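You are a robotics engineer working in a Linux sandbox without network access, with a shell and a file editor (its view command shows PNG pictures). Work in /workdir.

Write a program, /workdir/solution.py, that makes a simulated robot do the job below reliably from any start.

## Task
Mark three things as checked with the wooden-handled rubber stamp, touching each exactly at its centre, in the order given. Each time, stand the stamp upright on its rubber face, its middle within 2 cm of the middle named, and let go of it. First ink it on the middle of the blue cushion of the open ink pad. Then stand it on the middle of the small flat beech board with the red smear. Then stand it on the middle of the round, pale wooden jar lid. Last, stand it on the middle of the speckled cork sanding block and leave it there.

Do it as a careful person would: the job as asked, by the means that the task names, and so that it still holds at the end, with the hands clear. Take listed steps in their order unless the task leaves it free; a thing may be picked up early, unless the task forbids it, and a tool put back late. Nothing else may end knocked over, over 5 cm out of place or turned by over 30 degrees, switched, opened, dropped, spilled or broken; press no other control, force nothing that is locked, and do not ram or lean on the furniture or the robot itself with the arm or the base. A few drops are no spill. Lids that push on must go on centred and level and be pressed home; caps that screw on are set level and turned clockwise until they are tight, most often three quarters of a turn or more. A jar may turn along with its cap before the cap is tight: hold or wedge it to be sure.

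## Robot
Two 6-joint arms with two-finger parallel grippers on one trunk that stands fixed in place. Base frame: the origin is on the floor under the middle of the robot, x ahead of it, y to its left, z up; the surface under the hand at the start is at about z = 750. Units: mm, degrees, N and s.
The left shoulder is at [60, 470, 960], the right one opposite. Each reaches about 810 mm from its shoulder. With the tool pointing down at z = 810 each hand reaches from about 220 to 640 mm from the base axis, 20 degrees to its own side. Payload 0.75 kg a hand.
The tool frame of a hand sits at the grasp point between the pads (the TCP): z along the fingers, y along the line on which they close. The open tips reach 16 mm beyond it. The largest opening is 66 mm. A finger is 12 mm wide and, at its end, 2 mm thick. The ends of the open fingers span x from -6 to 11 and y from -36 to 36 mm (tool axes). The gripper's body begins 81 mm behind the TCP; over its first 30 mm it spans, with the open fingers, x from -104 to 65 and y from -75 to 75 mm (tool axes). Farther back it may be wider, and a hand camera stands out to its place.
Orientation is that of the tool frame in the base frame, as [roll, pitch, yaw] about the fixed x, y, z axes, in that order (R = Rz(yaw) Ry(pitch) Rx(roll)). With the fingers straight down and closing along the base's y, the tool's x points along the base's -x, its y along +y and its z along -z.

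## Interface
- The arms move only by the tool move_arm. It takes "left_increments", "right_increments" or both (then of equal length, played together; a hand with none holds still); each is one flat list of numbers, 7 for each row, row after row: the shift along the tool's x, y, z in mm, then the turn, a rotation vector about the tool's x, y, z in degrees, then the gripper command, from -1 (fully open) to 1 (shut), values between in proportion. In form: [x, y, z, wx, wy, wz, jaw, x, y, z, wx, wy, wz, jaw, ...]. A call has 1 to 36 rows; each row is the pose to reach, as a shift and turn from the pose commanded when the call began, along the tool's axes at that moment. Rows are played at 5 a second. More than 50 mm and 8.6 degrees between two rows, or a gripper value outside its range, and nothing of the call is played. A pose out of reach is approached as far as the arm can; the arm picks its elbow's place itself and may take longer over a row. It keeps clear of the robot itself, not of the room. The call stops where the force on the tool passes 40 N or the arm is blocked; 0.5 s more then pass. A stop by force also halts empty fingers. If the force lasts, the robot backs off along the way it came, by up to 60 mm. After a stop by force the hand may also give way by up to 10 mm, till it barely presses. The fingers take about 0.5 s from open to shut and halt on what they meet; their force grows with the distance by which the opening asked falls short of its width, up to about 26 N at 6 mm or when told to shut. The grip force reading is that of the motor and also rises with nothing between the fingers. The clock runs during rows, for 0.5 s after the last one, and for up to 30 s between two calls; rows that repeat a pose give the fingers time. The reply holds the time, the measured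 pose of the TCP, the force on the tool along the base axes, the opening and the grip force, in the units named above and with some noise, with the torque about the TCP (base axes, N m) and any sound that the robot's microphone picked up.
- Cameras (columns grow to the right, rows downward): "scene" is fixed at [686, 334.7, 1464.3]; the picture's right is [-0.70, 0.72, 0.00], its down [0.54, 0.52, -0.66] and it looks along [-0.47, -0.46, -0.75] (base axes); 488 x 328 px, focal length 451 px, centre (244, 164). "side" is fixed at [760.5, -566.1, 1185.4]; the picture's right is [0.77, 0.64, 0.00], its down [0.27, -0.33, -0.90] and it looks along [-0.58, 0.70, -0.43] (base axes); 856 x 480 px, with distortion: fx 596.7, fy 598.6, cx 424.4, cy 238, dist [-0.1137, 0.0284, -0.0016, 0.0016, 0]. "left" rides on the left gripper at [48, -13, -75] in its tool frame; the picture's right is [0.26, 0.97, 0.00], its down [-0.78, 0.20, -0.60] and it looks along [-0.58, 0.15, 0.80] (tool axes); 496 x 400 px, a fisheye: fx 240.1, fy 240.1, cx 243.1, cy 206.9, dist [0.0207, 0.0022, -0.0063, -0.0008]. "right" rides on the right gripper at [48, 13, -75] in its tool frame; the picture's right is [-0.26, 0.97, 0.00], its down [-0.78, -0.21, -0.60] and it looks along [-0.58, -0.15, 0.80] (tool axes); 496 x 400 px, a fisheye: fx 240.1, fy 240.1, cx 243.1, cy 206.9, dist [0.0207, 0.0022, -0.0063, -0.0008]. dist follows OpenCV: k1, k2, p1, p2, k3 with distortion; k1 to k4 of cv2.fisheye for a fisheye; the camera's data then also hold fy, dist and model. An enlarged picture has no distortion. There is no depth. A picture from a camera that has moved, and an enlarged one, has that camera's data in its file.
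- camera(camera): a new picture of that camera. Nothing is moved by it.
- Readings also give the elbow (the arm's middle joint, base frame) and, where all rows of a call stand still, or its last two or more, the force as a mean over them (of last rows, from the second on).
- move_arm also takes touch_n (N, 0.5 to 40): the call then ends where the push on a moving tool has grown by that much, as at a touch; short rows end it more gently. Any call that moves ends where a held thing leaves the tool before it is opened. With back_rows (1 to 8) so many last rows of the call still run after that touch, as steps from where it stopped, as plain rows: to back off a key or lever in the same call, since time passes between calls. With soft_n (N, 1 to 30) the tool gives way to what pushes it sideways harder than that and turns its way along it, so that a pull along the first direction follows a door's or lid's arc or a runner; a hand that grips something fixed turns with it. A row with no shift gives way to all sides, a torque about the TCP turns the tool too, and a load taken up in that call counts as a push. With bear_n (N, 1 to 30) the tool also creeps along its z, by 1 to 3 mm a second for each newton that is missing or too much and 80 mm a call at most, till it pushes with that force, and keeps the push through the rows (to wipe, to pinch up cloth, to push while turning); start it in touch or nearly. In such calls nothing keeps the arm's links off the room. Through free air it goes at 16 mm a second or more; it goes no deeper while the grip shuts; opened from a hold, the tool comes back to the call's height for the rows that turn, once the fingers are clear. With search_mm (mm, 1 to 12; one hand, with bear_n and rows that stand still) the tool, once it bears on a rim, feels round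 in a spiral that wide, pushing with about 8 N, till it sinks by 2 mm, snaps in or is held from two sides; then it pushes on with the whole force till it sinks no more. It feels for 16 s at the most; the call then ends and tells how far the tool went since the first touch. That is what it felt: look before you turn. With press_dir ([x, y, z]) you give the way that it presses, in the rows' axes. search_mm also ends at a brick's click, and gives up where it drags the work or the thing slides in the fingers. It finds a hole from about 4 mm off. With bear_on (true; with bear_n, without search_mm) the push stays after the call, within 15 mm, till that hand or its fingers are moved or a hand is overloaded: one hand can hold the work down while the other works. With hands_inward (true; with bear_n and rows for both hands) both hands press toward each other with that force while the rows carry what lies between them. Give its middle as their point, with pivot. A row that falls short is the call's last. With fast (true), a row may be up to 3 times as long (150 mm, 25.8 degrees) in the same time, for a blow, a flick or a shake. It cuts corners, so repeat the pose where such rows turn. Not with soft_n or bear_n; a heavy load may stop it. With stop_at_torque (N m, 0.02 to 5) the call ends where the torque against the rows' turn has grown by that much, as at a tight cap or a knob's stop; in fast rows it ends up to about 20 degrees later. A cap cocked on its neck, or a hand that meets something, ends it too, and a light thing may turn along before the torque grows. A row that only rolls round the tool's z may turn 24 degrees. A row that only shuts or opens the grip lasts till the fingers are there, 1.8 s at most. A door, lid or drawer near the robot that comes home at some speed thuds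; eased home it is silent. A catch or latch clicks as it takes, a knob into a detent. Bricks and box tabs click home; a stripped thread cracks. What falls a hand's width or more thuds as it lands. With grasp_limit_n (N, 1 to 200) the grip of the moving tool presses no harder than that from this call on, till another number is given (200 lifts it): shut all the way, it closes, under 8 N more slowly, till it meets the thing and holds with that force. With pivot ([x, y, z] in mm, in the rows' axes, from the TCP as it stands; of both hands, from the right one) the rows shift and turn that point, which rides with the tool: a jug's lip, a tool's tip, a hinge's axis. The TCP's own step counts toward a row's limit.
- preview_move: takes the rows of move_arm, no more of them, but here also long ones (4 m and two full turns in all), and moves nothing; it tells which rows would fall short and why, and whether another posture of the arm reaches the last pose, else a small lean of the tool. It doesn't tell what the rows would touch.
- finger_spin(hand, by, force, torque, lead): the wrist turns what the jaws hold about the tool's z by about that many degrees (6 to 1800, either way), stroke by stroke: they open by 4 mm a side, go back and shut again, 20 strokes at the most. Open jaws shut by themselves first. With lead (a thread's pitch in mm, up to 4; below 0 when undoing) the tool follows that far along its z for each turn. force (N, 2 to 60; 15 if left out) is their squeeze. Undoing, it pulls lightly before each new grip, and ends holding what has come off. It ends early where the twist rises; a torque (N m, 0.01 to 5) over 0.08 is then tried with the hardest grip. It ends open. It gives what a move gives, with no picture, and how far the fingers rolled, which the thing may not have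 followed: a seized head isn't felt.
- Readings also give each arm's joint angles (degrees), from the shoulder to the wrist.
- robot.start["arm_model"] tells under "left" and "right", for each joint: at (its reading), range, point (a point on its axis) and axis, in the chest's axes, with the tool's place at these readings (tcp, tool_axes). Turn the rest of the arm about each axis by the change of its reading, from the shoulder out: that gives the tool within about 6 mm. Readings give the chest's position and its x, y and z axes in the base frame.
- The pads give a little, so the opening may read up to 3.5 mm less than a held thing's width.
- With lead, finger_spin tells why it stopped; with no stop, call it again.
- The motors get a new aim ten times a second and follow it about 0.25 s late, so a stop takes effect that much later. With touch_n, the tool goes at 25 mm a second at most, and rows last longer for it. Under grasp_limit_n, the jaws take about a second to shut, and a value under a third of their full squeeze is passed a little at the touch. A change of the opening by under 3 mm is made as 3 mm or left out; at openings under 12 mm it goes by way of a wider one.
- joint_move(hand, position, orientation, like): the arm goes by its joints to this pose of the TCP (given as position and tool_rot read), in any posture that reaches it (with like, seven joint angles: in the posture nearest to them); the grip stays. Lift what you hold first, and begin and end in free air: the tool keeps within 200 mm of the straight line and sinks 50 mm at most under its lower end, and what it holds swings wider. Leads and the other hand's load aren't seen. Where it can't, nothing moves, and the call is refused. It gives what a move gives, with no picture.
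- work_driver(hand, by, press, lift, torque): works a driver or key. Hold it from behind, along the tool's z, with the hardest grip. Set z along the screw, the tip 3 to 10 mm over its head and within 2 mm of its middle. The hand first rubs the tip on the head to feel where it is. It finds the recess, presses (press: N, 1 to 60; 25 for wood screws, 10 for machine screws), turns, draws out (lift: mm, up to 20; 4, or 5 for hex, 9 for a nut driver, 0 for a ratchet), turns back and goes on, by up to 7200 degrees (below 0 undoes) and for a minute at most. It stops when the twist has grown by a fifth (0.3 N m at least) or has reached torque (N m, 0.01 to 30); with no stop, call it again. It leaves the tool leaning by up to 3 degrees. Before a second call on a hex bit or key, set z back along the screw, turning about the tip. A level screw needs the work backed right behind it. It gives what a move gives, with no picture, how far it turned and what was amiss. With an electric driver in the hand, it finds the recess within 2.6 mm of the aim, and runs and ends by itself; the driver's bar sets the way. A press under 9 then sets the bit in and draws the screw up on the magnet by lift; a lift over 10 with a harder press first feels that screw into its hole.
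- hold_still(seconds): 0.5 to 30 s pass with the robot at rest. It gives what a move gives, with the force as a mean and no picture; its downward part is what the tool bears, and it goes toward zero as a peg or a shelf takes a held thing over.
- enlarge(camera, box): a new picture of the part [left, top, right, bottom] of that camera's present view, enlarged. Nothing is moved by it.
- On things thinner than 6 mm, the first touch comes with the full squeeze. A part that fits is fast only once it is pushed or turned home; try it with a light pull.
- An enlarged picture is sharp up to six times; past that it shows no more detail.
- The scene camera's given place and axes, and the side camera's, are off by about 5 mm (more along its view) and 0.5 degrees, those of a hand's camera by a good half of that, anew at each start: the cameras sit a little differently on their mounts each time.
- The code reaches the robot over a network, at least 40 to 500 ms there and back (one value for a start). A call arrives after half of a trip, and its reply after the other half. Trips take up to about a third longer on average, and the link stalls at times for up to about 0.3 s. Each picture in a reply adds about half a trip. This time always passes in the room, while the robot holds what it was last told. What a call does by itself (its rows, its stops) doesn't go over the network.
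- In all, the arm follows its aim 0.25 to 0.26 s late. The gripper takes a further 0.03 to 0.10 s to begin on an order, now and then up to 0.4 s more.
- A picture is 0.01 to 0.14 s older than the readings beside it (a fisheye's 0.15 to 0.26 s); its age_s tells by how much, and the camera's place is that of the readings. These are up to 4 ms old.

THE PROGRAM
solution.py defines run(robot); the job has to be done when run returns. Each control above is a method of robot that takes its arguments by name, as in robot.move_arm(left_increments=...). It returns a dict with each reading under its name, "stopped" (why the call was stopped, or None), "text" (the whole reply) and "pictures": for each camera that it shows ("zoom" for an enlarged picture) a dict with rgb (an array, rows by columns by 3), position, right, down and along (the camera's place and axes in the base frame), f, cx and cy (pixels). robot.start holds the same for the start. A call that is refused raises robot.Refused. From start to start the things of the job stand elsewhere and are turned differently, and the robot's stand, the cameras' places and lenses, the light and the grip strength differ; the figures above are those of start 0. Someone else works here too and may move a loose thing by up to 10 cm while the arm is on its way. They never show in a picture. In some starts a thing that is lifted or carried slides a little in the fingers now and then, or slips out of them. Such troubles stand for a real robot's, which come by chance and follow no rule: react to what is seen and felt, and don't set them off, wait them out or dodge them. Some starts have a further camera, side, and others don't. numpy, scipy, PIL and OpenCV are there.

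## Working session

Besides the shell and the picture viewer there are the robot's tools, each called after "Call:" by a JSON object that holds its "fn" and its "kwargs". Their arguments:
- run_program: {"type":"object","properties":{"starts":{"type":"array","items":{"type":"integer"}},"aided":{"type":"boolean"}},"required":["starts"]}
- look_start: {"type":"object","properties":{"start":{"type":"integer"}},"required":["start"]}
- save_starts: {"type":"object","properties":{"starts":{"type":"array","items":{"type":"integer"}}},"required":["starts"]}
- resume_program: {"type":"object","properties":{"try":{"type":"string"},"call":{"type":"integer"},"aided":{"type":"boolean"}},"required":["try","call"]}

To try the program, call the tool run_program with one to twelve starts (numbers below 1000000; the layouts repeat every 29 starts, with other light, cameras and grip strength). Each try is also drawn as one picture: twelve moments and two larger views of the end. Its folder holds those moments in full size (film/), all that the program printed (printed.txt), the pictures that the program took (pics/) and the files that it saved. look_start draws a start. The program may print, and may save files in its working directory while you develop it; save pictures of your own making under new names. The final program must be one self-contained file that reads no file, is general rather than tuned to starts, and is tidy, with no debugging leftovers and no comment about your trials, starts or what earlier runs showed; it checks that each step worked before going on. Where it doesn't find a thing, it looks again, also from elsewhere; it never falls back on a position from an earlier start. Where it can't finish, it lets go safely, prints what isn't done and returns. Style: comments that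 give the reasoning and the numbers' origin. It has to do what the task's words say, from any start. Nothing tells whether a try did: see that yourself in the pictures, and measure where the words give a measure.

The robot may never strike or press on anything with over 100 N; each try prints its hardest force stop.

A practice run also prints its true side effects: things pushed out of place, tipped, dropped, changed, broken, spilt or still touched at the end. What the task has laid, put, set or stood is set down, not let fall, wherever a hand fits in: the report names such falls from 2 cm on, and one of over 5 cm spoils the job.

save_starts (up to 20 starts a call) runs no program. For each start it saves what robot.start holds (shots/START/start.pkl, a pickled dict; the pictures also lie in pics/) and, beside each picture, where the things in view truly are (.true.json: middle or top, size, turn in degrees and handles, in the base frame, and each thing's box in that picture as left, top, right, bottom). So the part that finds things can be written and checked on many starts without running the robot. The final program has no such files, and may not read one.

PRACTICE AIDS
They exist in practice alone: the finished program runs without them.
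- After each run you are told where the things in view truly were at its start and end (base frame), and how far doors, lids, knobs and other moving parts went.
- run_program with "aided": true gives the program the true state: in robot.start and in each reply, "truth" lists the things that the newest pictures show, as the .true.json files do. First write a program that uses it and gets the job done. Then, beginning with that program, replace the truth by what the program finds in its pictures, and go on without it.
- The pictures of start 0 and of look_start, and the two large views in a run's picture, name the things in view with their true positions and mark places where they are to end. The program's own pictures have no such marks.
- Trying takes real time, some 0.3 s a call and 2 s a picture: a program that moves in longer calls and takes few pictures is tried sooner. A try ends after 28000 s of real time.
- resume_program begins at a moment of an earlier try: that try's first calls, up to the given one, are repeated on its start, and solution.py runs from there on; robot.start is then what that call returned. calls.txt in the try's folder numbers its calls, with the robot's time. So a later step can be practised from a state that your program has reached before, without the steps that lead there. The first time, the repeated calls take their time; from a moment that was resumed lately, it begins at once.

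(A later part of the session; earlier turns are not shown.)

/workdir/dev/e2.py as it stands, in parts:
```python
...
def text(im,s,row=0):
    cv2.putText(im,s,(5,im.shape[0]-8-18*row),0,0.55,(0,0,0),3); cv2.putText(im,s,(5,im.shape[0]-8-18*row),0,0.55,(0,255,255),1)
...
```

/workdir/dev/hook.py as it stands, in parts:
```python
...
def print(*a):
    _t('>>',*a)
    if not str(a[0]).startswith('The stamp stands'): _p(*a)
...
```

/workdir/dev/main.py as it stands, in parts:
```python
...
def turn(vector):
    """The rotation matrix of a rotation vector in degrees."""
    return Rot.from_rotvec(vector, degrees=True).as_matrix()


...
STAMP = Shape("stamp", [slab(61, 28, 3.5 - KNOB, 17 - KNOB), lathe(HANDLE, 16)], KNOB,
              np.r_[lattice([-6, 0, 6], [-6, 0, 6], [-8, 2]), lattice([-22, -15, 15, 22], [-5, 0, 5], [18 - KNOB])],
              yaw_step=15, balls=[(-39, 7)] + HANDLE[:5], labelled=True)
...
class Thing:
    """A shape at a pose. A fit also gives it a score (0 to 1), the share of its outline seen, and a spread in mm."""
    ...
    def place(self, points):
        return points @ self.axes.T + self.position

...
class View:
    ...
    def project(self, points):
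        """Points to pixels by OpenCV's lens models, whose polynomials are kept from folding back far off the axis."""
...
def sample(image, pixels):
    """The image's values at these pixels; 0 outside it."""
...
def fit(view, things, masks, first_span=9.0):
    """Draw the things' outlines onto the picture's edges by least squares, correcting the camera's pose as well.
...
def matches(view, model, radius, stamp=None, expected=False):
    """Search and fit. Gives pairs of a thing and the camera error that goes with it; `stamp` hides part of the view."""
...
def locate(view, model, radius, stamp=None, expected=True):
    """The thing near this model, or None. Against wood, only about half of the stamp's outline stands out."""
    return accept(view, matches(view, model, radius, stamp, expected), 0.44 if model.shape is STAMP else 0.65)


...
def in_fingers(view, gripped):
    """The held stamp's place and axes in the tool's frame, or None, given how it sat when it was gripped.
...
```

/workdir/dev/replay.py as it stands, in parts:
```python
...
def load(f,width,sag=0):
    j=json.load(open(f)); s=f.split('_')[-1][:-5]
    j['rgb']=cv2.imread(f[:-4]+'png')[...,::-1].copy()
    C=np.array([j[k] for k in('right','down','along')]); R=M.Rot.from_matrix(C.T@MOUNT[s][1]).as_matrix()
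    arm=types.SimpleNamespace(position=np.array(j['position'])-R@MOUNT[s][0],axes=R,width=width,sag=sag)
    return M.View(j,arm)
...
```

```bash
cd /workdir && sed -n 830,1232p solution.py
```

```text
    def carried(self, view):
        """The held stamp, where the working arm's camera has it."""
        return Thing(STAMP, view.tcp + view.tool @ self.hold[0], view.tool @ self.hold[1], GRIPPED)

    def spot_standing(self, camera, view, shape, least):
        """Search a wide view for hints of a thing, and give the best that scores over `least` when enlarged."""
        def blocker(picture):
            return self.carried(picture) if self.hold and camera == self.arm.side else None

        def plausible(thing):
            sharp = camera in self.fixed or view.pixel(thing.position) < 1.9  # a fisheye is too coarse beyond 450 mm
            buried = any(target.covers(thing.foot) and thing.foot[2] < target.position[2] - 5 for target in targets)
            return thing.score > (0.4 if shape is STAMP else 0.6) and sharp and not buried

        # Anything may stand on the table, and the stamp also on a target once it has been moved.
        targets = [self.known[s] for s in TARGETS if s in self.known and shape is STAMP]
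        areas = [(np.r_[BENCH.mean(axis=0), TABLE + shape.height], BENCH[1, 1])]
        if self.source is not None:
            areas += [(target.position + KNOB * UP, 70) for target in targets]
        hints = [thing for middle, radius in areas
                 for thing, _ in matches(view, Thing(shape, middle, LEVEL), radius, blocker(view)) if plausible(thing)]
        best = None
        for hint in sorted(hints, key=lambda thing: -thing.score)[:3]:
            close = self.close_up(camera, view, hint.position)
            thing = locate(close, hint, 30, blocker(close), expected=False)
            merit = thing.score * min(1, thing.seen / 0.7) if thing else 0  # a half-hidden one waits for a better view
            if merit > least:
                best, least = thing, merit
            if merit > 0.8:
                break
        return best

    def spot_dropped(self, camera, view):
        """The stamp however it lies, within 170 mm (twice its length) of where it was lost."""
        for knob in knobs(view, self.lost, 170):
            stamp = locate_tumbled(self.close_up(camera, view, knob.position), knob.position, 30)
            if stamp:
                return stamp
        return None

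    def scan(self, camera, shapes):
        view = self.view(camera)
        for shape in shapes:
            if shape is STAMP and self.lost is not None:
                # Parts of a fallen stamp look like a standing one, so the bar is as high as for a fallen one.
                thing = self.spot_standing(camera, view, shape, 0.72) or self.spot_dropped(camera, view)
            else:
                thing = self.spot_standing(camera, view, shape, 0.55 if shape is STAMP else 0.75)
            if thing:
                self.known[shape] = thing

    def find(self, shapes):
        """Look from one place after another for those of these things that aren't known."""
        for camera, *spot in LOOKS:
            missing = [shape for shape in shapes if shape not in self.known]
            if missing and spot:
                self.use(self.arms[camera])
                self.arm.look_at(np.r_[spot, TABLE])
                self.scan(camera, missing)
            elif missing and camera in self.fixed:
                self.use(None)
                self.scan(camera, missing)

    # Picking the stamp up

    def plan(self, arm, shape, **fixed):
        stamp, target = self.known[STAMP], self.known[shape]
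        if stamp.fallen and not self.hold:
            return arm.chain.plan_raising(stamp, **fixed)
        goal = target.position + KNOB * UP
        return arm.chain.plan(stamp.position, goal, target.yaw - stamp.yaw, YAW_SLACK[shape], **fixed)

    def spot_stamp(self, radius, any_way_up=False):
        """See the stamp again from the hand. If someone has moved it, look round from farther back and start over."""
        view, last = self.view(self.arm.side), self.known.pop(STAMP)
        stamp = (any_way_up and locate_tumbled(view, last.position, radius)) or locate(view, last, radius)
        if not stamp:
            self.arm.move(self.arm.position - 60 * self.arm.axes[:, 2])
            self.scan(self.arm.side, [STAMP])
            raise Setback("the stamp isn't where it was")
        self.known[STAMP], self.arm.sag = stamp, view.error[2]
        return view, stamp

    def approach(self, shape):
        """Bring the arm that suits this carry to 100 mm from the knob; choose again if the near view changes much."""
        for _ in range(3):
            plans = {arm: self.plan(arm, shape) for arm in self.arms.values()}
            arm = min(plans, key=lambda a: plans[a][0] + (a is not self.arm))  # changing hands costs one unit
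            _, lean, azimuth, _ = plans[arm]
            self.use(arm)
            knob = self.known[STAMP].position
            arm.rise(knob[2] + 80)
            arm.settle(knob - 100 * pointing(azimuth, lean), azimuth, lean, step=30, tolerance=6)
            # A first sighting may be 45 mm out: 6 degrees over 400 mm.
            view, stamp = self.spot_stamp(45, any_way_up=self.lost is not None)
            error = view.error
            target = locate(view, self.known[shape], 50, stamp)
            view.correct(error)
            if target and target.seen > 0.7 and view.pixel(target.position) < 1.5:
                self.known[shape] = target
            if self.plan(arm, shape, leans=[lean], firsts=[azimuth])[0] < self.plan(arm, shape)[0] + 2.5:
                break
        return view, stamp

    def pick(self, shape):
        """Take the stamp by its knob, with a grip from which it can be stood on this target."""
        view, stamp = self.approach(shape)
        arm, fallen = self.arm, stamp.fallen
        # A fallen knob lies low among the other things, so the fingers go in no wider than they need to.
        jaw, depth = (NARROW, DEPTH_FALLEN) if fallen else (OPEN, DEPTH)
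        if arm.jaw != jaw:
            arm.grip(jaw)

        def shift(distance):
            return stamp.position - view.tcp - view.tool @ [0, arm.midline, distance]

        # Look again at 50 mm, with the tips still clear of the knob, and again round it. Shutting 3.5 mm off centre
        # only nudges the stamp into the middle.
        for distance in (50, -depth, -depth):
            if np.linalg.norm(shift(distance)) > 3.5:
                if fallen and distance < 50:  # a finger may land on something: go slowly and don't insist
                    arm.move(arm.position + shift(distance), step=5, learn=False)
                else:
                    arm.settle(arm.position + shift(distance), step=12)
                view, stamp = self.spot_stamp(15)
        x, y, z = (stamp.position - view.tcp) @ view.tool
        if np.hypot(x, y - arm.midline) > 12 or z > 16:  # a finger's width, and the reach of its tip
            raise Setback("the fingers don't get round the knob")
        arm.grip(SHUT)
        if not 23 < arm.width < 33:  # the knob is 31 mm across; it reads less off its middle and as the pads give
            arm.grip(OPEN)
            raise Setback("the fingers didn't shut on the knob")
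        self.source = stamp.foot - 14 * fallen * UP  # on its side, the foot is half the base's width up
        self.hold = self.grasp = np.array([x, arm.midline, z]), view.tool.T @ stamp.axes
        if fallen:
            self.swing_upright(stamp)

    def swing_upright(self, stamp):
        """Draw a fallen stamp straight up by its knob, in a 1 N grip, until its base has swung in under it.

        Going straight up, it shoves nothing and can't fall far. The pads' friction stops the swing about UNWIND short
        of plumb, so the wrist turns on by as much while the grip is light, and back once it is firm again.
        """
        arm = self.arm
        foot_ahead = stamp.axes[:, 2] @ pointing(arm.azimuth, 90) < 0
        wound, unwound = (arm.lean + UNWIND, arm.lean) if foot_ahead else (arm.lean, arm.lean + UNWIND)
        upright = Rot.align_vectors(UP, stamp.axes[:, 2])[0].as_matrix() @ stamp.axes
        self.hold = self.grasp = self.grasp[0], tool_axes(arm.azimuth, unwound).T @ upright
        above = arm.position + (self.source[2] + HANGING - stamp.position[2]) * UP
        arm.grip(SHUT, force=1)
        arm.settle(above, lean=wound, step=5, tolerance=4)
        arm.grip(SHUT)
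        for lean in wound, unwound:  # first up, so that the base swings over the highest target
            arm.move(above + BLOCK.height * UP, lean=lean)
        self.look_in_hand()

    def check_grip(self):
        if not self.arm.holding:
            raise Setback("the stamp isn't in the fingers")

    # Carrying it and setting it down

    def look_in_hand(self):
        """A new picture, and from it how the stamp now sits in the fingers."""
        self.check_grip()
        view = self.view(self.arm.side)
        self.hold = self.grasp  # each look starts from the grasp, so that one bad fit doesn't mislead the next
        hold = in_fingers(view, self.carried(view))
        if hold:
            # A held knob is midway between the fingers, which shows how the camera sits on its mount.
            self.hold, self.arm.midline = hold, np.clip(hold[0][1], -5, 5)
        return view

    def held_foot(self, axes):
        """From the TCP to the middle of the rubber face, with the tool in these axes."""
        return axes @ (self.hold[0] - KNOB * self.hold[1][:, 2])

    def foot_height(self):
        return self.arm.position[2] + self.arm.sag + self.held_foot(self.arm.axes)[2]

    def travel(self, spot, azimuth=None):
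        """Carry the stamp to over a spot, only 18 mm above what lies on the way, so that a slip is a short fall."""
        arm = self.arm
        azimuth = arm.azimuth if azimuth is None else azimuth
        way = np.linspace(arm.position + self.held_foot(arm.axes), spot, 20)
        # A target is on the way within 125 mm: half its diagonal, half the stamp's, and 25 mm of error. The ink pad's
        # rim, 16 mm high, and small parts as low as that may be anywhere.
        tops = [self.known[s].position[2] for s in TARGETS if s in self.known
                and np.linalg.norm((way - self.known[s].position)[:, :2], axis=1).min() < 125]
        height = max(tops + [TABLE + 16]) + 18
        if self.foot_height() < height - 4:
            arm.settle(arm.position + (height - self.foot_height()) * UP, step=12, tolerance=4)
        goal = np.r_[spot[:2], height - arm.sag] - self.held_foot(tool_axes(azimuth, arm.lean))
        arm.settle(goal, azimuth, tolerance=8)
        self.check_grip()

    def spot_target(self, view, shape, sighted):
        """The target under the carried stamp, or None if it isn't there."""
        last = self.known[shape]
        target = locate(view, last, 45, self.carried(view))
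        if target and target.spread < 1.8:
            return target
        # Too little shows to find it afresh. If it has just been `sighted`, it is enough that those edges still fit.
        target = Thing(shape, last.position, last.axes)
        fit(view, [target], [view.clear_of(self.carried(view))])
        return target if sighted and target.score > 0.8 * np.clip(target.seen / SHARE, 0.35, 1) else None

    def aim(self, shape, sighted):
        """Line the rubber face up 14 mm over the target's middle. Gives the gap left, or None if the target is gone."""
        arm = self.arm
        for look in range(6):
            view = self.look_in_hand()
            target = self.spot_target(view, shape, sighted or look > 0)
            if not target:
                return None
            stamp = self.carried(view)
            self.known[shape], arm.sag = target, view.error[2]
            shift = target.position - stamp.foot
            miss, gap = np.linalg.norm(shift[:2]), -shift[2]
            # The stamp settles on its face from up to 25 degrees. If it has swung by over 10, the wrist leans it back
            # as far as the arm allows, high enough for the base's corners to stay clear.
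            swing = np.degrees(np.arcsin(stamp.axes[:, 2] @ pointing(arm.azimuth, 90)))
            leans = arm.lean + swing * np.linspace(0, 1, 9)
            cost = arm.chain.awkwardness(arm.position, arm.azimuth, leans) + ((leans - leans[-1]) / 4) ** 2
            lean = leans[cost.argmin()]
            if abs(swing) > 10 and abs(lean - arm.lean) > 5 and look < 3:
                arm.settle(arm.position + max(0, 22 - gap) * UP, lean=lean)
            elif miss < 3 + look and gap < 21:  # the bar eases, as the arm can't take very small steps
                return gap
            else:
                arm.settle(arm.position + shift + (14 if miss < 15 else max(gap, 14)) * UP, step=12)
        raise Setback(f"the stamp won't line up with the {shape.name}")

    def seek(self, shape):
        """Look for a target that is hidden or was moved (by up to 100 mm), from beside and behind its old place.

        True if it was seen near and well enough to be followed from there.
        """
        arm, last = self.arm, self.known[shape]
        ahead, outward = pointing(arm.azimuth, 90), pointing(arm.azimuth + 90, 90) * np.sign(arm.home[1])
        # Going no nearer to the robot than the things are keeps the stamp over the table and the hand off the trunk.
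        nearest = min(self.source[0], *(thing.position[0] for thing in self.known.values()))
        for back, aside in (50, 70), (50, -70), (150, 0):
            spot = last.position - back * ahead + aside * outward
            self.travel(np.r_[max(spot[0], nearest), spot[1:]])
            view = self.view(arm.side)
            target = locate(view, last, 130, self.carried(view))
            if target and target.spread < 4:
                self.known[shape] = target
                return target.spread < 1.8 and np.linalg.norm((target.position - view.tcp)[:2]) < 120
        del self.known[shape]
        for camera in self.fixed:
            if shape not in self.known:
                self.scan(camera, [shape])
        return False

    def deliver(self, shape):
        """Stand the held stamp on a target and let go. If this grip won't do, put it back to be picked up anew."""
        arm, sighted = self.arm, False
        for _ in range(4):
            if shape not in self.known:
                break
            self.known[STAMP] = Thing(STAMP, arm.position, arm.axes @ self.hold[1])
            azimuth = self.plan(arm, shape, leans=[arm.lean], firsts=[arm.azimuth])[3]
            awkwardness = arm.chain.awkwardness(self.known[shape].position + KNOB * UP, azimuth, arm.lean)
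            if awkwardness > TOO_AWKWARD or self.known[STAMP].fallen:
                break
            try:
                self.travel(self.known[shape].position, azimuth)
                gap = self.aim(shape, sighted)
                if gap is None:
                    sighted = self.seek(shape)
                down = gap is not None and arm.touch_down(gap)
            except Setback as reason:
                print(f"The carry to the {shape.name} was broken off: {reason}.")
                down = False
            self.check_grip()
            if down:
                self.let_go(self.known[shape].position)
                return
        self.put_back()
        raise Setback(f"couldn't bring the stamp to the {shape.name} with this grip")

    def let_go(self, spot):
        """Open, and back off along the fingers by 65 mm: clear of the knob, with stamp and target in view."""
        arm = self.arm
        self.hold, self.known[STAMP] = None, Thing(STAMP, spot + KNOB * UP, LEVEL)
        arm.grip(OPEN)
        arm.move(arm.position - 65 * arm.axes[:, 2], step=15, learn=False)

    def put_back(self):
        """Set the stamp down where it came from, or failing that on whatever is under it."""
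        arm = self.arm
        azimuth = arm.chain.plan(arm.position, self.source + KNOB * UP, 0, np.inf, [arm.lean], [arm.azimuth])[3]
        try:
            self.travel(self.source, azimuth)
            down = arm.touch_down(self.foot_height() - self.source[2])
        except Setback:
            self.check_grip()
            down = False
        while not down and self.foot_height() > TABLE - 10:
            down = arm.touch_down(9)  # a gap this small is all felt in slow steps
        self.let_go(self.source)

    # Checking

    def near_views(self):
        arm = self.arm
        yield self.view(arm.side)
        arm.move(arm.position - 50 * arm.axes[:, 2] + 20 * UP)
        yield self.view(arm.side)

    def far_views(self):
        """Views of the stamp once the hand has gone; only if the fixed cameras can't tell does it come back to look."""
        arm, spot = self.arm, self.known[STAMP].position - KNOB / 2 * UP
        arm.park()
        for camera in self.fixed:
            yield self.close_up(camera, self.view(camera), spot)
        arm.look_at(spot)
        yield self.close_up(arm.side, self.view(arm.side), spot)

    def check(self, shape, views):
        """How far the stamp stands from the target's middle, by the first of these views that shows it to be right."""
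        stamp = miss = None
        for view in views:
            stamp = locate(view, self.known[STAMP], 40)  # this only fits an upright stamp at the target's height
            target = stamp and locate(view, self.known[shape], 40, stamp)
            if target:
                fit(view, [stamp, target], [view.open, view.clear_of(stamp)])
                self.known.update({STAMP: stamp, shape: target})
                miss = np.linalg.norm((stamp.foot - target.position)[:2])
                if miss < TOLERANCE:
                    return miss
        if miss is not None:
            raise Setback(f"the stamp stands {miss:.0f} mm off the middle of the {shape.name}")
        self.lost = self.known.pop(shape if stamp else STAMP).position
        raise Setback(f"can't see the stamp standing on the {shape.name}")

    # One target, from start to end

    def note_loss(self):
        """The stamp is out of the fingers: look at once where it went, and at the targets, which it may have hit."""
        arm = self.arm
        self.hold, self.lost = None, arm.position
        self.known.pop(STAMP, None)
        arm.grip(OPEN)
        arm.look_at(np.r_[self.lost[:2], TABLE])
        self.scan(arm.side, TARGETS + [STAMP])

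    def sight(self, shape):
        """Make sure that the stamp and this target are known. False if one can't be found from anywhere."""
        # The first search takes in all targets, so that the stamp is carried clear of them.
        self.find(TARGETS + [STAMP] if self.source is None else [shape, STAMP])
        if STAMP not in self.known and self.lost is not None:
            self.lost = None  # it isn't near where it was lost, so search the whole bench
            self.find([STAMP])
        missing = [s.name for s in (shape, STAMP) if s not in self.known]
        if missing:
            print(f"Can't find the {' or the '.join(missing)}.")
        return not missing

    def stamp(self, shape):
        """Stand the stamp on this target and see that it stands there. False if eight attempts don't do it."""
        for _ in range(8):
            try:
                if self.hold and not self.arm.holding:
                    self.note_loss()
                if not self.hold:
                    if not self.sight(shape):
                        return False
                    self.pick(shape)
                self.deliver(shape)
                miss = self.check(shape, self.near_views())
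                if shape is TARGETS[-1]:  # there it has to stay, with the hands clear
                    self.check(shape, self.far_views())
                print(f"The stamp stands on the {shape.name}, {miss:.0f} mm from its middle.")
                self.lost = None
                return True
            except (Setback, self.robot.Refused) as reason:
                print(f"Setback at the {shape.name}: {reason}.")
        return False

    def finish(self):
        """Set down what is still held and take both hands away."""
        for _ in range(3):
            try:
                if self.hold and self.arm.holding:
                    self.put_back()
                self.use(None)
                return
            except (Setback, self.robot.Refused) as reason:
                print(f"The hands aren't clear: {reason}.")


def run(robot):
    job = Job(robot)
    to_do = list(TARGETS)
    while to_do and job.stamp(to_do[0]):  # the order matters, so a target that can't be done ends the job
        to_do.pop(0)
    job.finish()
    if to_do:
        print("Not done: standing the stamp on the " + ", the ".join(shape.name for shape in to_do) + ".")
```

```bash
cd /workdir && python3 - <<'E'
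from PIL import Image, ImageDraw
d='runs/034_start27831/pics/'
names=['003_left','014_right','023_left','025_left','028_left','033_left','038_left','042_left','047_left','054_left','059_right','062_right']
W,H=496,400
m=Image.new('RGB',(4*W,3*H))
for i,n in enumerate(names):
    im=Image.open(d+n+'.png').convert('RGB').resize((W,H))
    ImageDraw.Draw(im).text((5,5),n,fill=(255,255,0))
    m.paste(im,((i%4)*W,(i//4)*H))
m.save('dev/v.png')
E
```

```text
(no output)
```

View /workdir/dev/v.png

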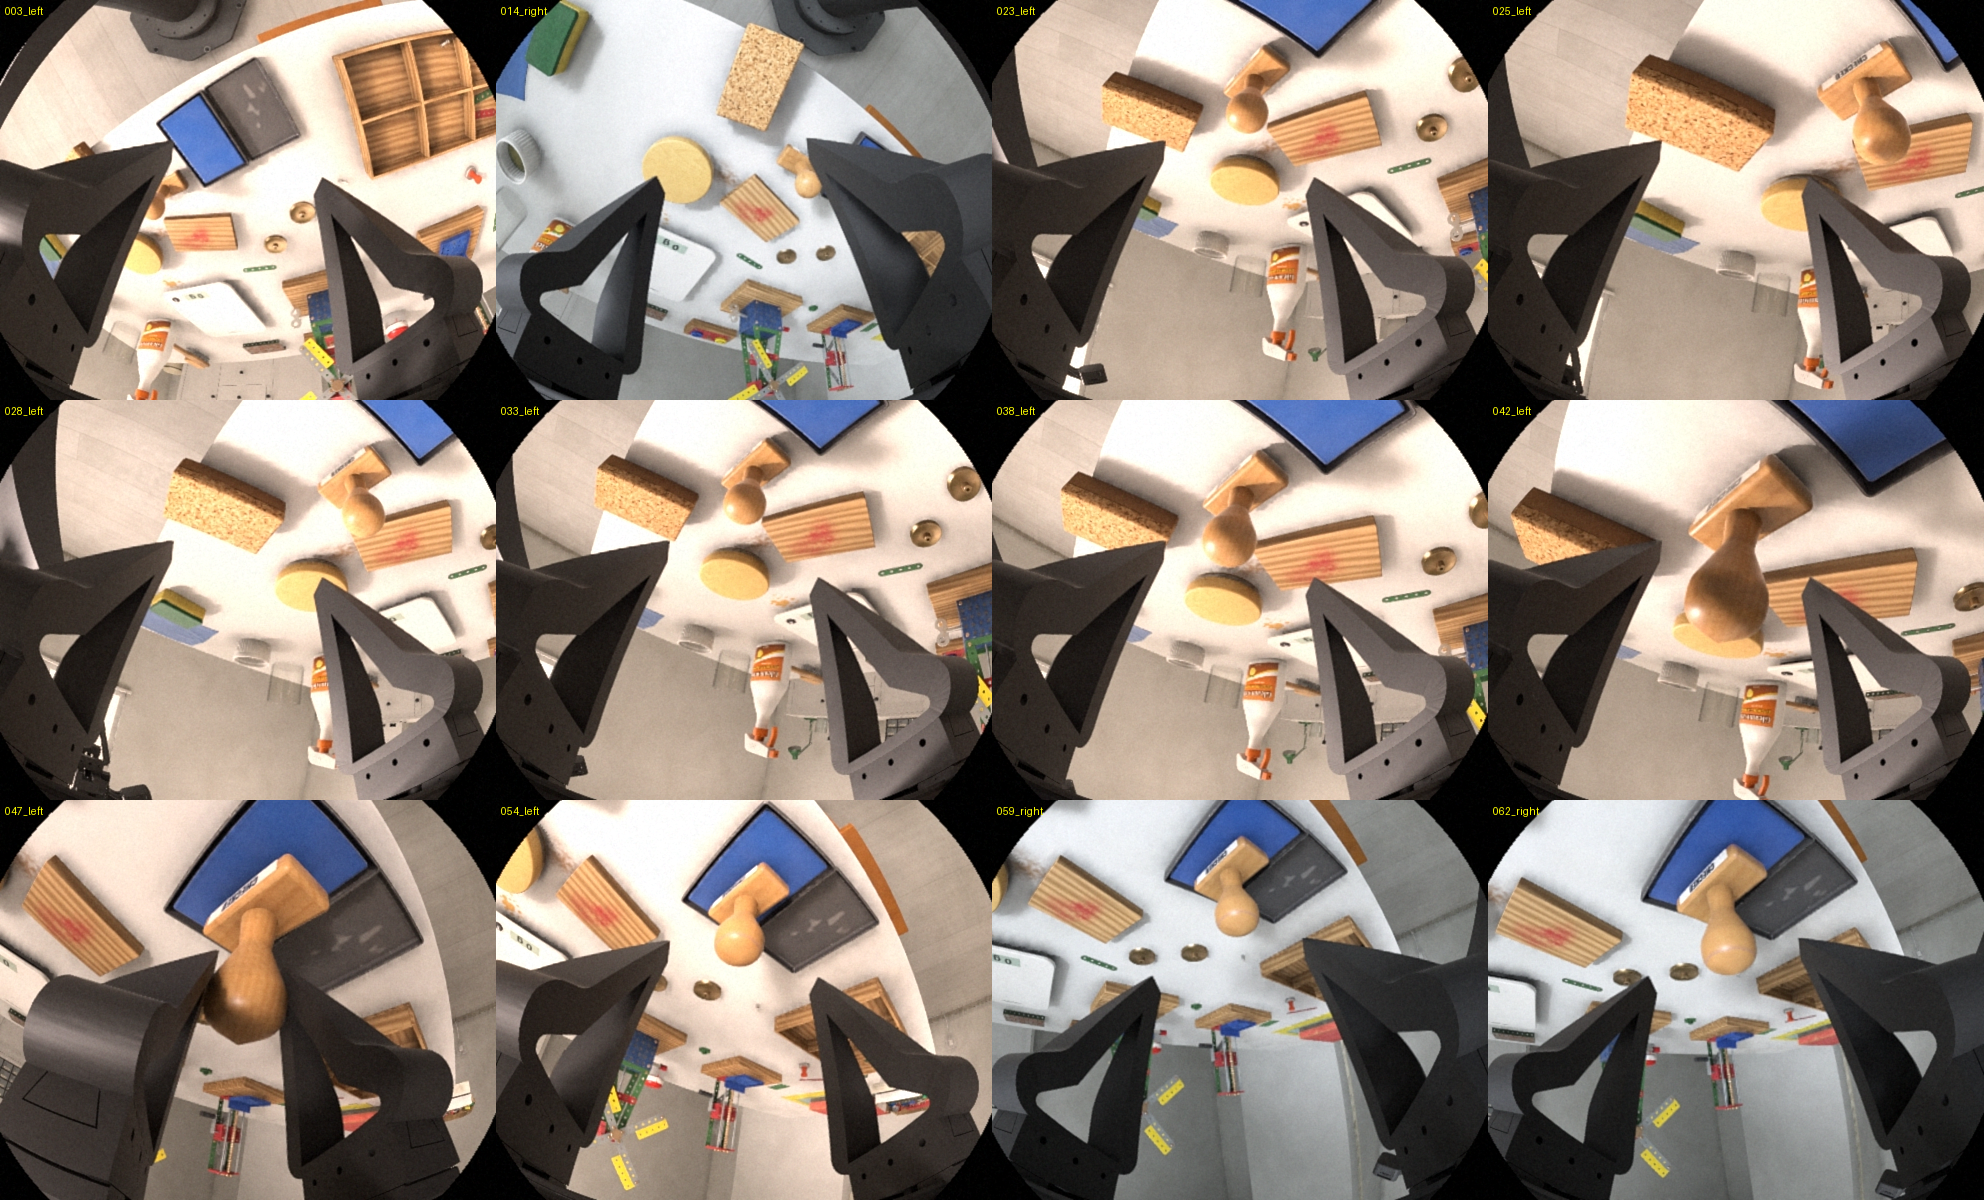

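```bash
cd /workdir && cat dev/replay.py && ls dev && cat runs/034_start27831/pics/023_left.json && ls shots | head -50
```

```text
import sys,glob,json,os,types,pickle,numpy as np,cv2
sys.path.insert(0,'/workdir/dev')
import main as M
np.set_printoptions(precision=1,suppress=True,linewidth=160)
st=pickle.load(open('/workdir/shots/0/start.pkl','rb'))
MOUNT={}
for s in('left','right'):
    p=st['pictures'][s]; R=M.Rot.from_euler('xyz',st[s+'_tool_rot'],degrees=True).as_matrix()
    C=np.array([p[k] for k in('right','down','along')])
    MOUNT[s]=((np.array(p['position'])-st[s+'_position'])@R, C@R)
def load(f,width,sag=0):
    j=json.load(open(f)); s=f.split('_')[-1][:-5]
    j['rgb']=cv2.imread(f[:-4]+'png')[...,::-1].copy()
    C=np.array([j[k] for k in('right','down','along')]); R=M.Rot.from_matrix(C.T@MOUNT[s][1]).as_matrix()
    arm=types.SimpleNamespace(position=np.array(j['position'])-R@MOUNT[s][0],axes=R,width=width,sag=sag)
    return M.View(j,arm)
if __name__=='__main__':
    d='/workdir/runs/033_start301003/pics/'
    v=load(d+'114_right.json',66)
    s=M.locate(v,M.Thing(M.STAMP,np.r_[v.tcp[:2],836],M.LEVEL),15); print(s.position,s.yaw,s.score,v.error)
    x,y,z=(s.position-v.tcp)@v.tool; grasp=np.array([x,y,z]),v.tool.T@s.axes; print('grasp',grasp[0],grasp[1][:,2]*57.3); sag=v.error[2]
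    for n in(120,122,124,126,129,132,135):
        v=load(d+'%d_right.json'%n,27,sag)
        g=M.Thing(M.STAMP,v.tcp+v.tool@grasp[0],v.tool@grasp[1],M.GRIPPED)
        h=M.in_fingers(v,g); print(n,h and (h[0],h[1][:,2]*57.3,'yaw',np.round(np.degrees(np.arctan2(*(v.tool@h[1])[1::-1,0]))-g.yaw)))
__pycache__
aided.py
build.sh
buildf.py
buildr.py
data.py
e2.py
ev.py
exp1.py
exp2.py
fallen.pkl
fault.py
flow0.pkl
flow1.pkl
fp0.pkl
fp1.pkl
hand.pkl
hand2.pkl
hook.py
kin.py
m1.png
m2.png
m3.png
m4.png
m5.png
main.py
main_v1.py
main_v2.py
main_v3.py
main_v4.py
main_v5.py
main_v6.py
main_v7_arc.py
main_v8.py
main_v9.py
mkfallen.py
mkhand.py
mkhand2.py
mont.py
motion.py
plans.py
released.py
replay.py
resume_tail.py
runmont.py
slides.py
stampc.pkl
summ.py
surf.pkl
t1.py
t10.py
t11.py
t12.py
t13.py
t14.py
t15.py
t2.py
t20.py
t21.py
t22.pkl
t22.py
t23.py
t24.py
t25.py
t26.py
t27.py
t28.py
t29.py
t3.py
t30.py
t31.pkl
t31.py
t32.py
t33.pkl
t33.py
t34.py
t35.py
t4.py
t40.py
t41.py
t42.py
t43.py
t44.py
t45.py
t46.py
t5.py
t50.py
t51.pkl
t51.py
t52.py
t6.py
t7.py
t8.py
t9.py
v.png
verify.py
vision.py
{"position": [386.7, 84.4, 949.5], "right": [0.8531, 0.5109, -0.1053], "down": [0.33, -0.3721, 0.8676], "along": [0.4042, -0.7749, -0.486], "f": 240.1, "cx": 243.1, "cy": 206.9, "fy": 240.1, "dist": [0.0207, 0.0022, -0.0063, -0.0008], "model": "fisheye", "age_s": 0.224}0
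1
10
11
12
13
14
15
16
17
18
19
2
20
21
22
23
24
25
26
27
28
29
3
30
31
32
33
34
35
36
37
38
39
4
5
6
7
8
9
```

```bash
cd /workdir && cat > dev/t60.py <<'E'
import sys; sys.path.insert(0,'/workdir/dev')
from replay import *
d='/workdir/runs/034_start27831/pics/'
for n in (23,25,28,33,38,42):
    v=load(d+'%03d_left.json'%n,66)
    print(n,'tcp',v.tcp,'aim100',v.tcp+100*v.tool[:,2],'aim50',v.tcp+50*v.tool[:,2],'z',v.tool[:,2]*57.3)
v=load(d+'023_left.json',66)
c=v.tcp+100*v.tool[:,2]; c[2]=811
for t,e in M.matches(v,M.Thing(M.STAMP,c,M.LEVEL),45,None,True):
    print(t.position,round(t.yaw),round(t.score,2),round(t.seen,2),e)
E
python3 dev/t60.py
python3 - <<'E'
from PIL import Image, ImageDraw
d='/workdir/runs/034_start27831/pics/'
names=['004_zoom','006_zoom','007_zoom','008_zoom','009_zoom','010_zoom','015_zoom','016_zoom','017_zoom','029_zoom','030_zoom','031_zoom']
W,H=400,320
m=Image.new('RGB',(4*W,3*H))
for i,n in enumerate(names):
    im=Image.open(d+n+'.png').convert('RGB').resize((W,H))
    ImageDraw.Draw(im).text((5,5),n,fill=(255,0,0))
    m.paste(im,((i%4)*W,(i//4)*H))
m.save('/workdir/dev/v.png')
E
```

```text
23 tcp [420.4  16.9 900.8] aim100 [433.1 -23.2 810. ] aim50 [426.8  -3.2 855.4] z [  7.3 -22.9 -52. ]
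25 tcp [379.8 -62.3 855.2] aim100 [ 392.6 -102.6  764.6] aim50 [386.2 -82.4 809.9] z [  7.3 -23.1 -51.9]
28 tcp [368.9 -40.4 900.1] aim100 [380.7 -79.8 809. ] aim50 [374.8 -60.1 854.6] z [  6.8 -22.6 -52.2]
33 tcp [425.9  14.3 902.6] aim100 [442.3 -25.2 812.2] aim50 [434.1  -5.5 857.4] z [  9.4 -22.6 -51.8]
38 tcp [429.9   4.7 855.4] aim100 [446.6 -34.4 764.9] aim50 [438.2 -14.8 810.2] z [  9.6 -22.4 -51.9]
42 tcp [435.7 -20.8 803.8] aim100 [452.6 -59.5 713.1] aim50 [444.2 -40.2 758.5] z [  9.7 -22.2 -51.9]
[435.6 -14.2 811. ] 84 0.54 1.0 [-0.2  1.4  1. ]
[435.5 -14.7 811. ] 85 0.52 1.0 [-0.3  1.6  1.1]
[385.8 -82.7 811. ] 5 0.52 0.87 [-2.3  0.7  0.9]
```

View /workdir/dev/v.png

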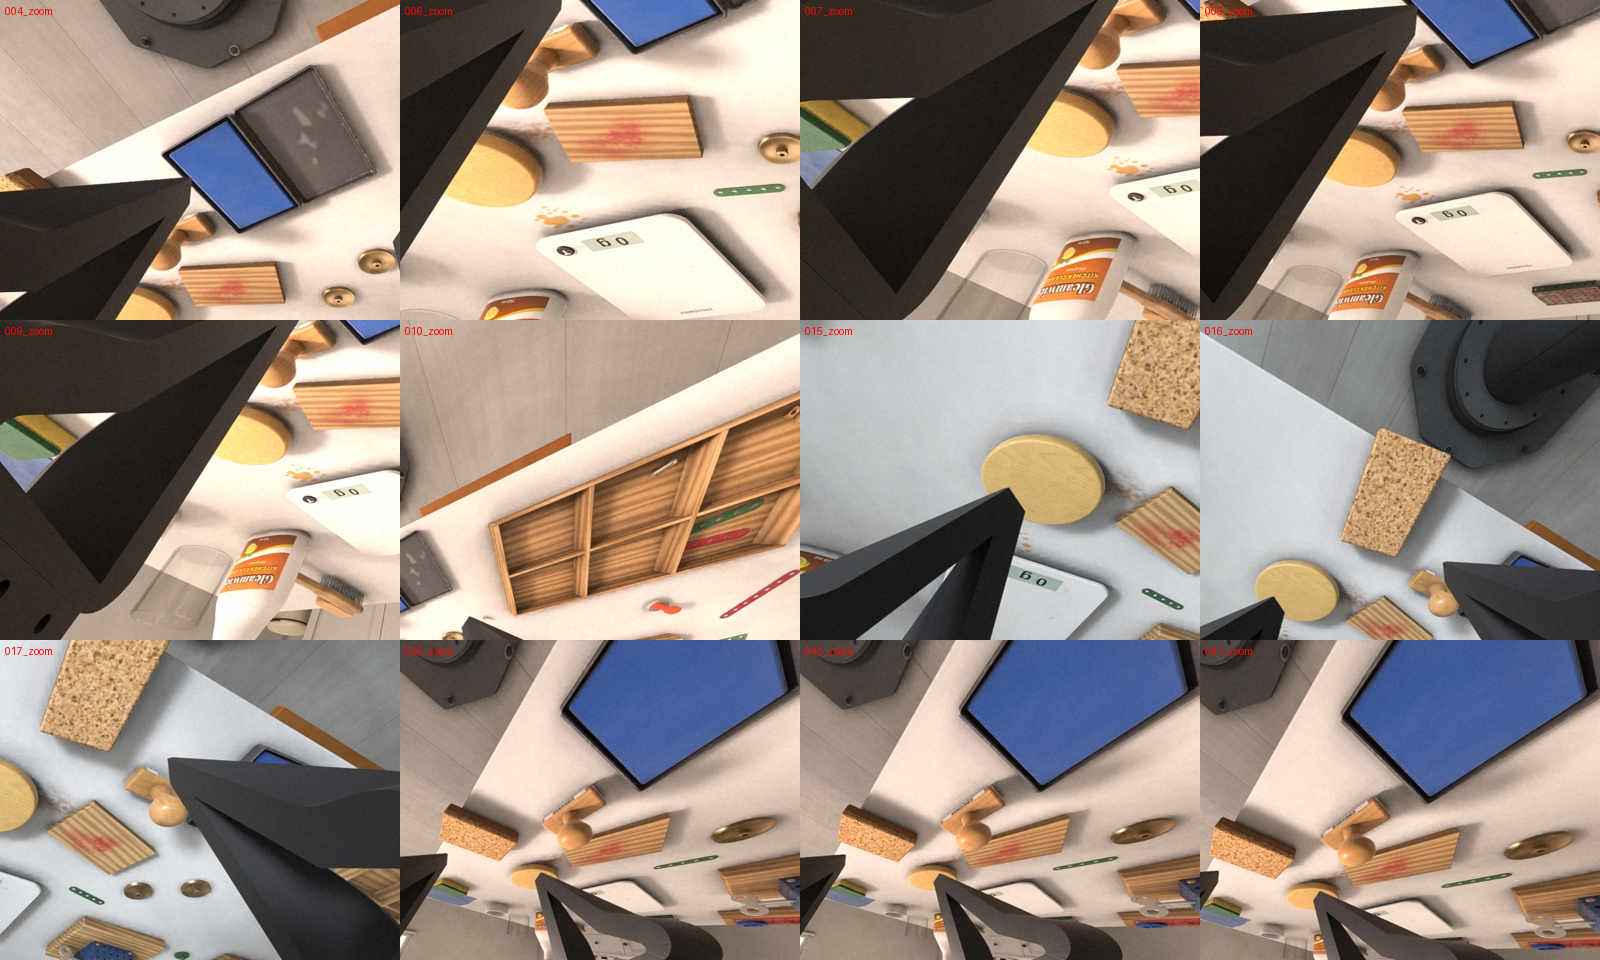

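```bash
cd /workdir && cat > dev/t61.py <<'E'
import sys; sys.path.insert(0,'/workdir/dev')
from replay import *
d='/workdir/runs/034_start27831/pics/'
def maps(v):
    rgb = cv2.GaussianBlur(v.picture["rgb"].astype(np.float32), (0, 0), 0.8)
    high, low = rgb.max(axis=2), rgb.min(axis=2)
    grey = rgb[(high > 70) & (high < 250) & (low > 0.82 * high)]
    cast = np.median(grey / grey.mean(axis=1, keepdims=True), axis=0)
    rgb = np.where((low > 245)[..., None], rgb, rgb / cast)
    r,g,b=cv2.split(rgb)
    return cast,(r-b)/(r+b+20),high
tiles=[]
for n,w in ((23,66),(42,66),(47,27),(54,66)):
    v=load(d+'%03d_left.json'%n,w)
    cast,warm,high=maps(v)
    print(n,'cast',np.round(cast,3).tolist())
    g=lambda a:cv2.cvtColor((np.clip(a,0,1)*255).astype(np.uint8),cv2.COLOR_GRAY2BGR)
    tiles.append(np.vstack([v.picture['rgb'][...,::-1],g(v.tan),g(v.rough/0.022)]))
    if n==23:
        s=M.Thing(M.STAMP,[435.6,-14.2,811],M.turn(84*M.UP)); M.fit(v,[s],[v.open])
        px=v.project(s.place(M.STAMP.face))[None]
        with np.printoptions(precision=3):
            print('warm',M.sample(warm,px)); print('yellow',M.sample(v.yellow,px)); print('rough',M.sample(v.rough,px)); print('tan',M.sample(v.tan,px)); print('high',M.sample(high,px))
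cv2.imwrite('dev/v.png',np.hstack(tiles))
v=load(d+'042_left.json',66)
s=M.locate(v,M.Thing(M.STAMP,np.r_[v.tcp[:2],811],M.LEVEL),15); print(s.position,s.yaw,s.score,v.error)
x,y,z=(s.position-v.tcp)@v.tool; grasp=np.array([x,y,z]),v.tool.T@s.axes; print('grasp',grasp[0],grasp[1][:,2]*57.3); sag=v.error[2]
v=load(d+'047_left.json',27,sag)
g=M.Thing(M.STAMP,v.tcp+v.tool@grasp[0],v.tool@grasp[1],M.GRIPPED)
h=M.in_fingers(v,g); print(h and (h[0],h[1][:,2]*57.3))
E
python3 dev/t61.py
```

```text
23 cast [1.093999981880188, 0.984000027179718, 0.9240000247955322]
warm [[0.319 0.288 0.312 0.262 0.327 0.062 0.325 0.317 0.329 0.317 0.313 0.303 0.304 0.345 0.304 0.341 0.292 0.332 0.315 0.27  0.251 0.288 0.224 0.295 0.284 0.326
  0.309 0.311 0.304 0.292]]
yellow [[ 0.016  0.016  0.015  0.03   0.014  0.059  0.001  0.009  0.001  0.015  0.005  0.015  0.003  0.007 -0.     0.008 -0.008  0.     0.004 -0.006  0.015 -0.002
  -0.004  0.014 -0.007  0.001  0.013  0.004  0.011  0.023]]
rough [[0.007 0.006 0.016 0.005 0.004 0.024 0.008 0.004 0.022 0.01  0.022 0.015 0.013 0.01  0.007 0.013 0.025 0.024 0.025 0.025 0.021 0.027 0.053 0.018 0.01  0.031
  0.025 0.037 0.032 0.007]]
tan [[1.   1.   1.   1.   1.   0.26 1.   1.   1.   1.   1.   1.   1.   1.   1.   1.   1.   1.   1.   1.   1.   1.   1.   1.   1.   1.   1.   1.   1.   1.  ]]
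high [[209.099 247.788 226.088 252.527 229.035 254.492 154.381 202.638 145.873 220.644 148.365 239.122 128.38  153.137 128.849 152.857 126.352 147.899 147.097
  177.79  250.466 126.69  153.923 251.753 135.004 154.272 233.942 163.182 247.135 254.031]]
42 cast [1.097000002861023, 0.9850000143051147, 0.9179999828338623]
47 cast [1.0980000495910645, 0.9860000014305115, 0.9160000085830688]
54 cast [1.0989999771118164, 0.9879999756813049, 0.9129999876022339]
[435.1 -20.2 811. ] 89.13871134964266 0.7320765603584978 [-0.4  1.4 -1.3]
grasp [-2.8 -0.4 -8.1] [-24.   -1.1 -52. ]
(array([-0.8,  1.8, -4.5]), array([-23.3,  -1.9, -52.3]))
```

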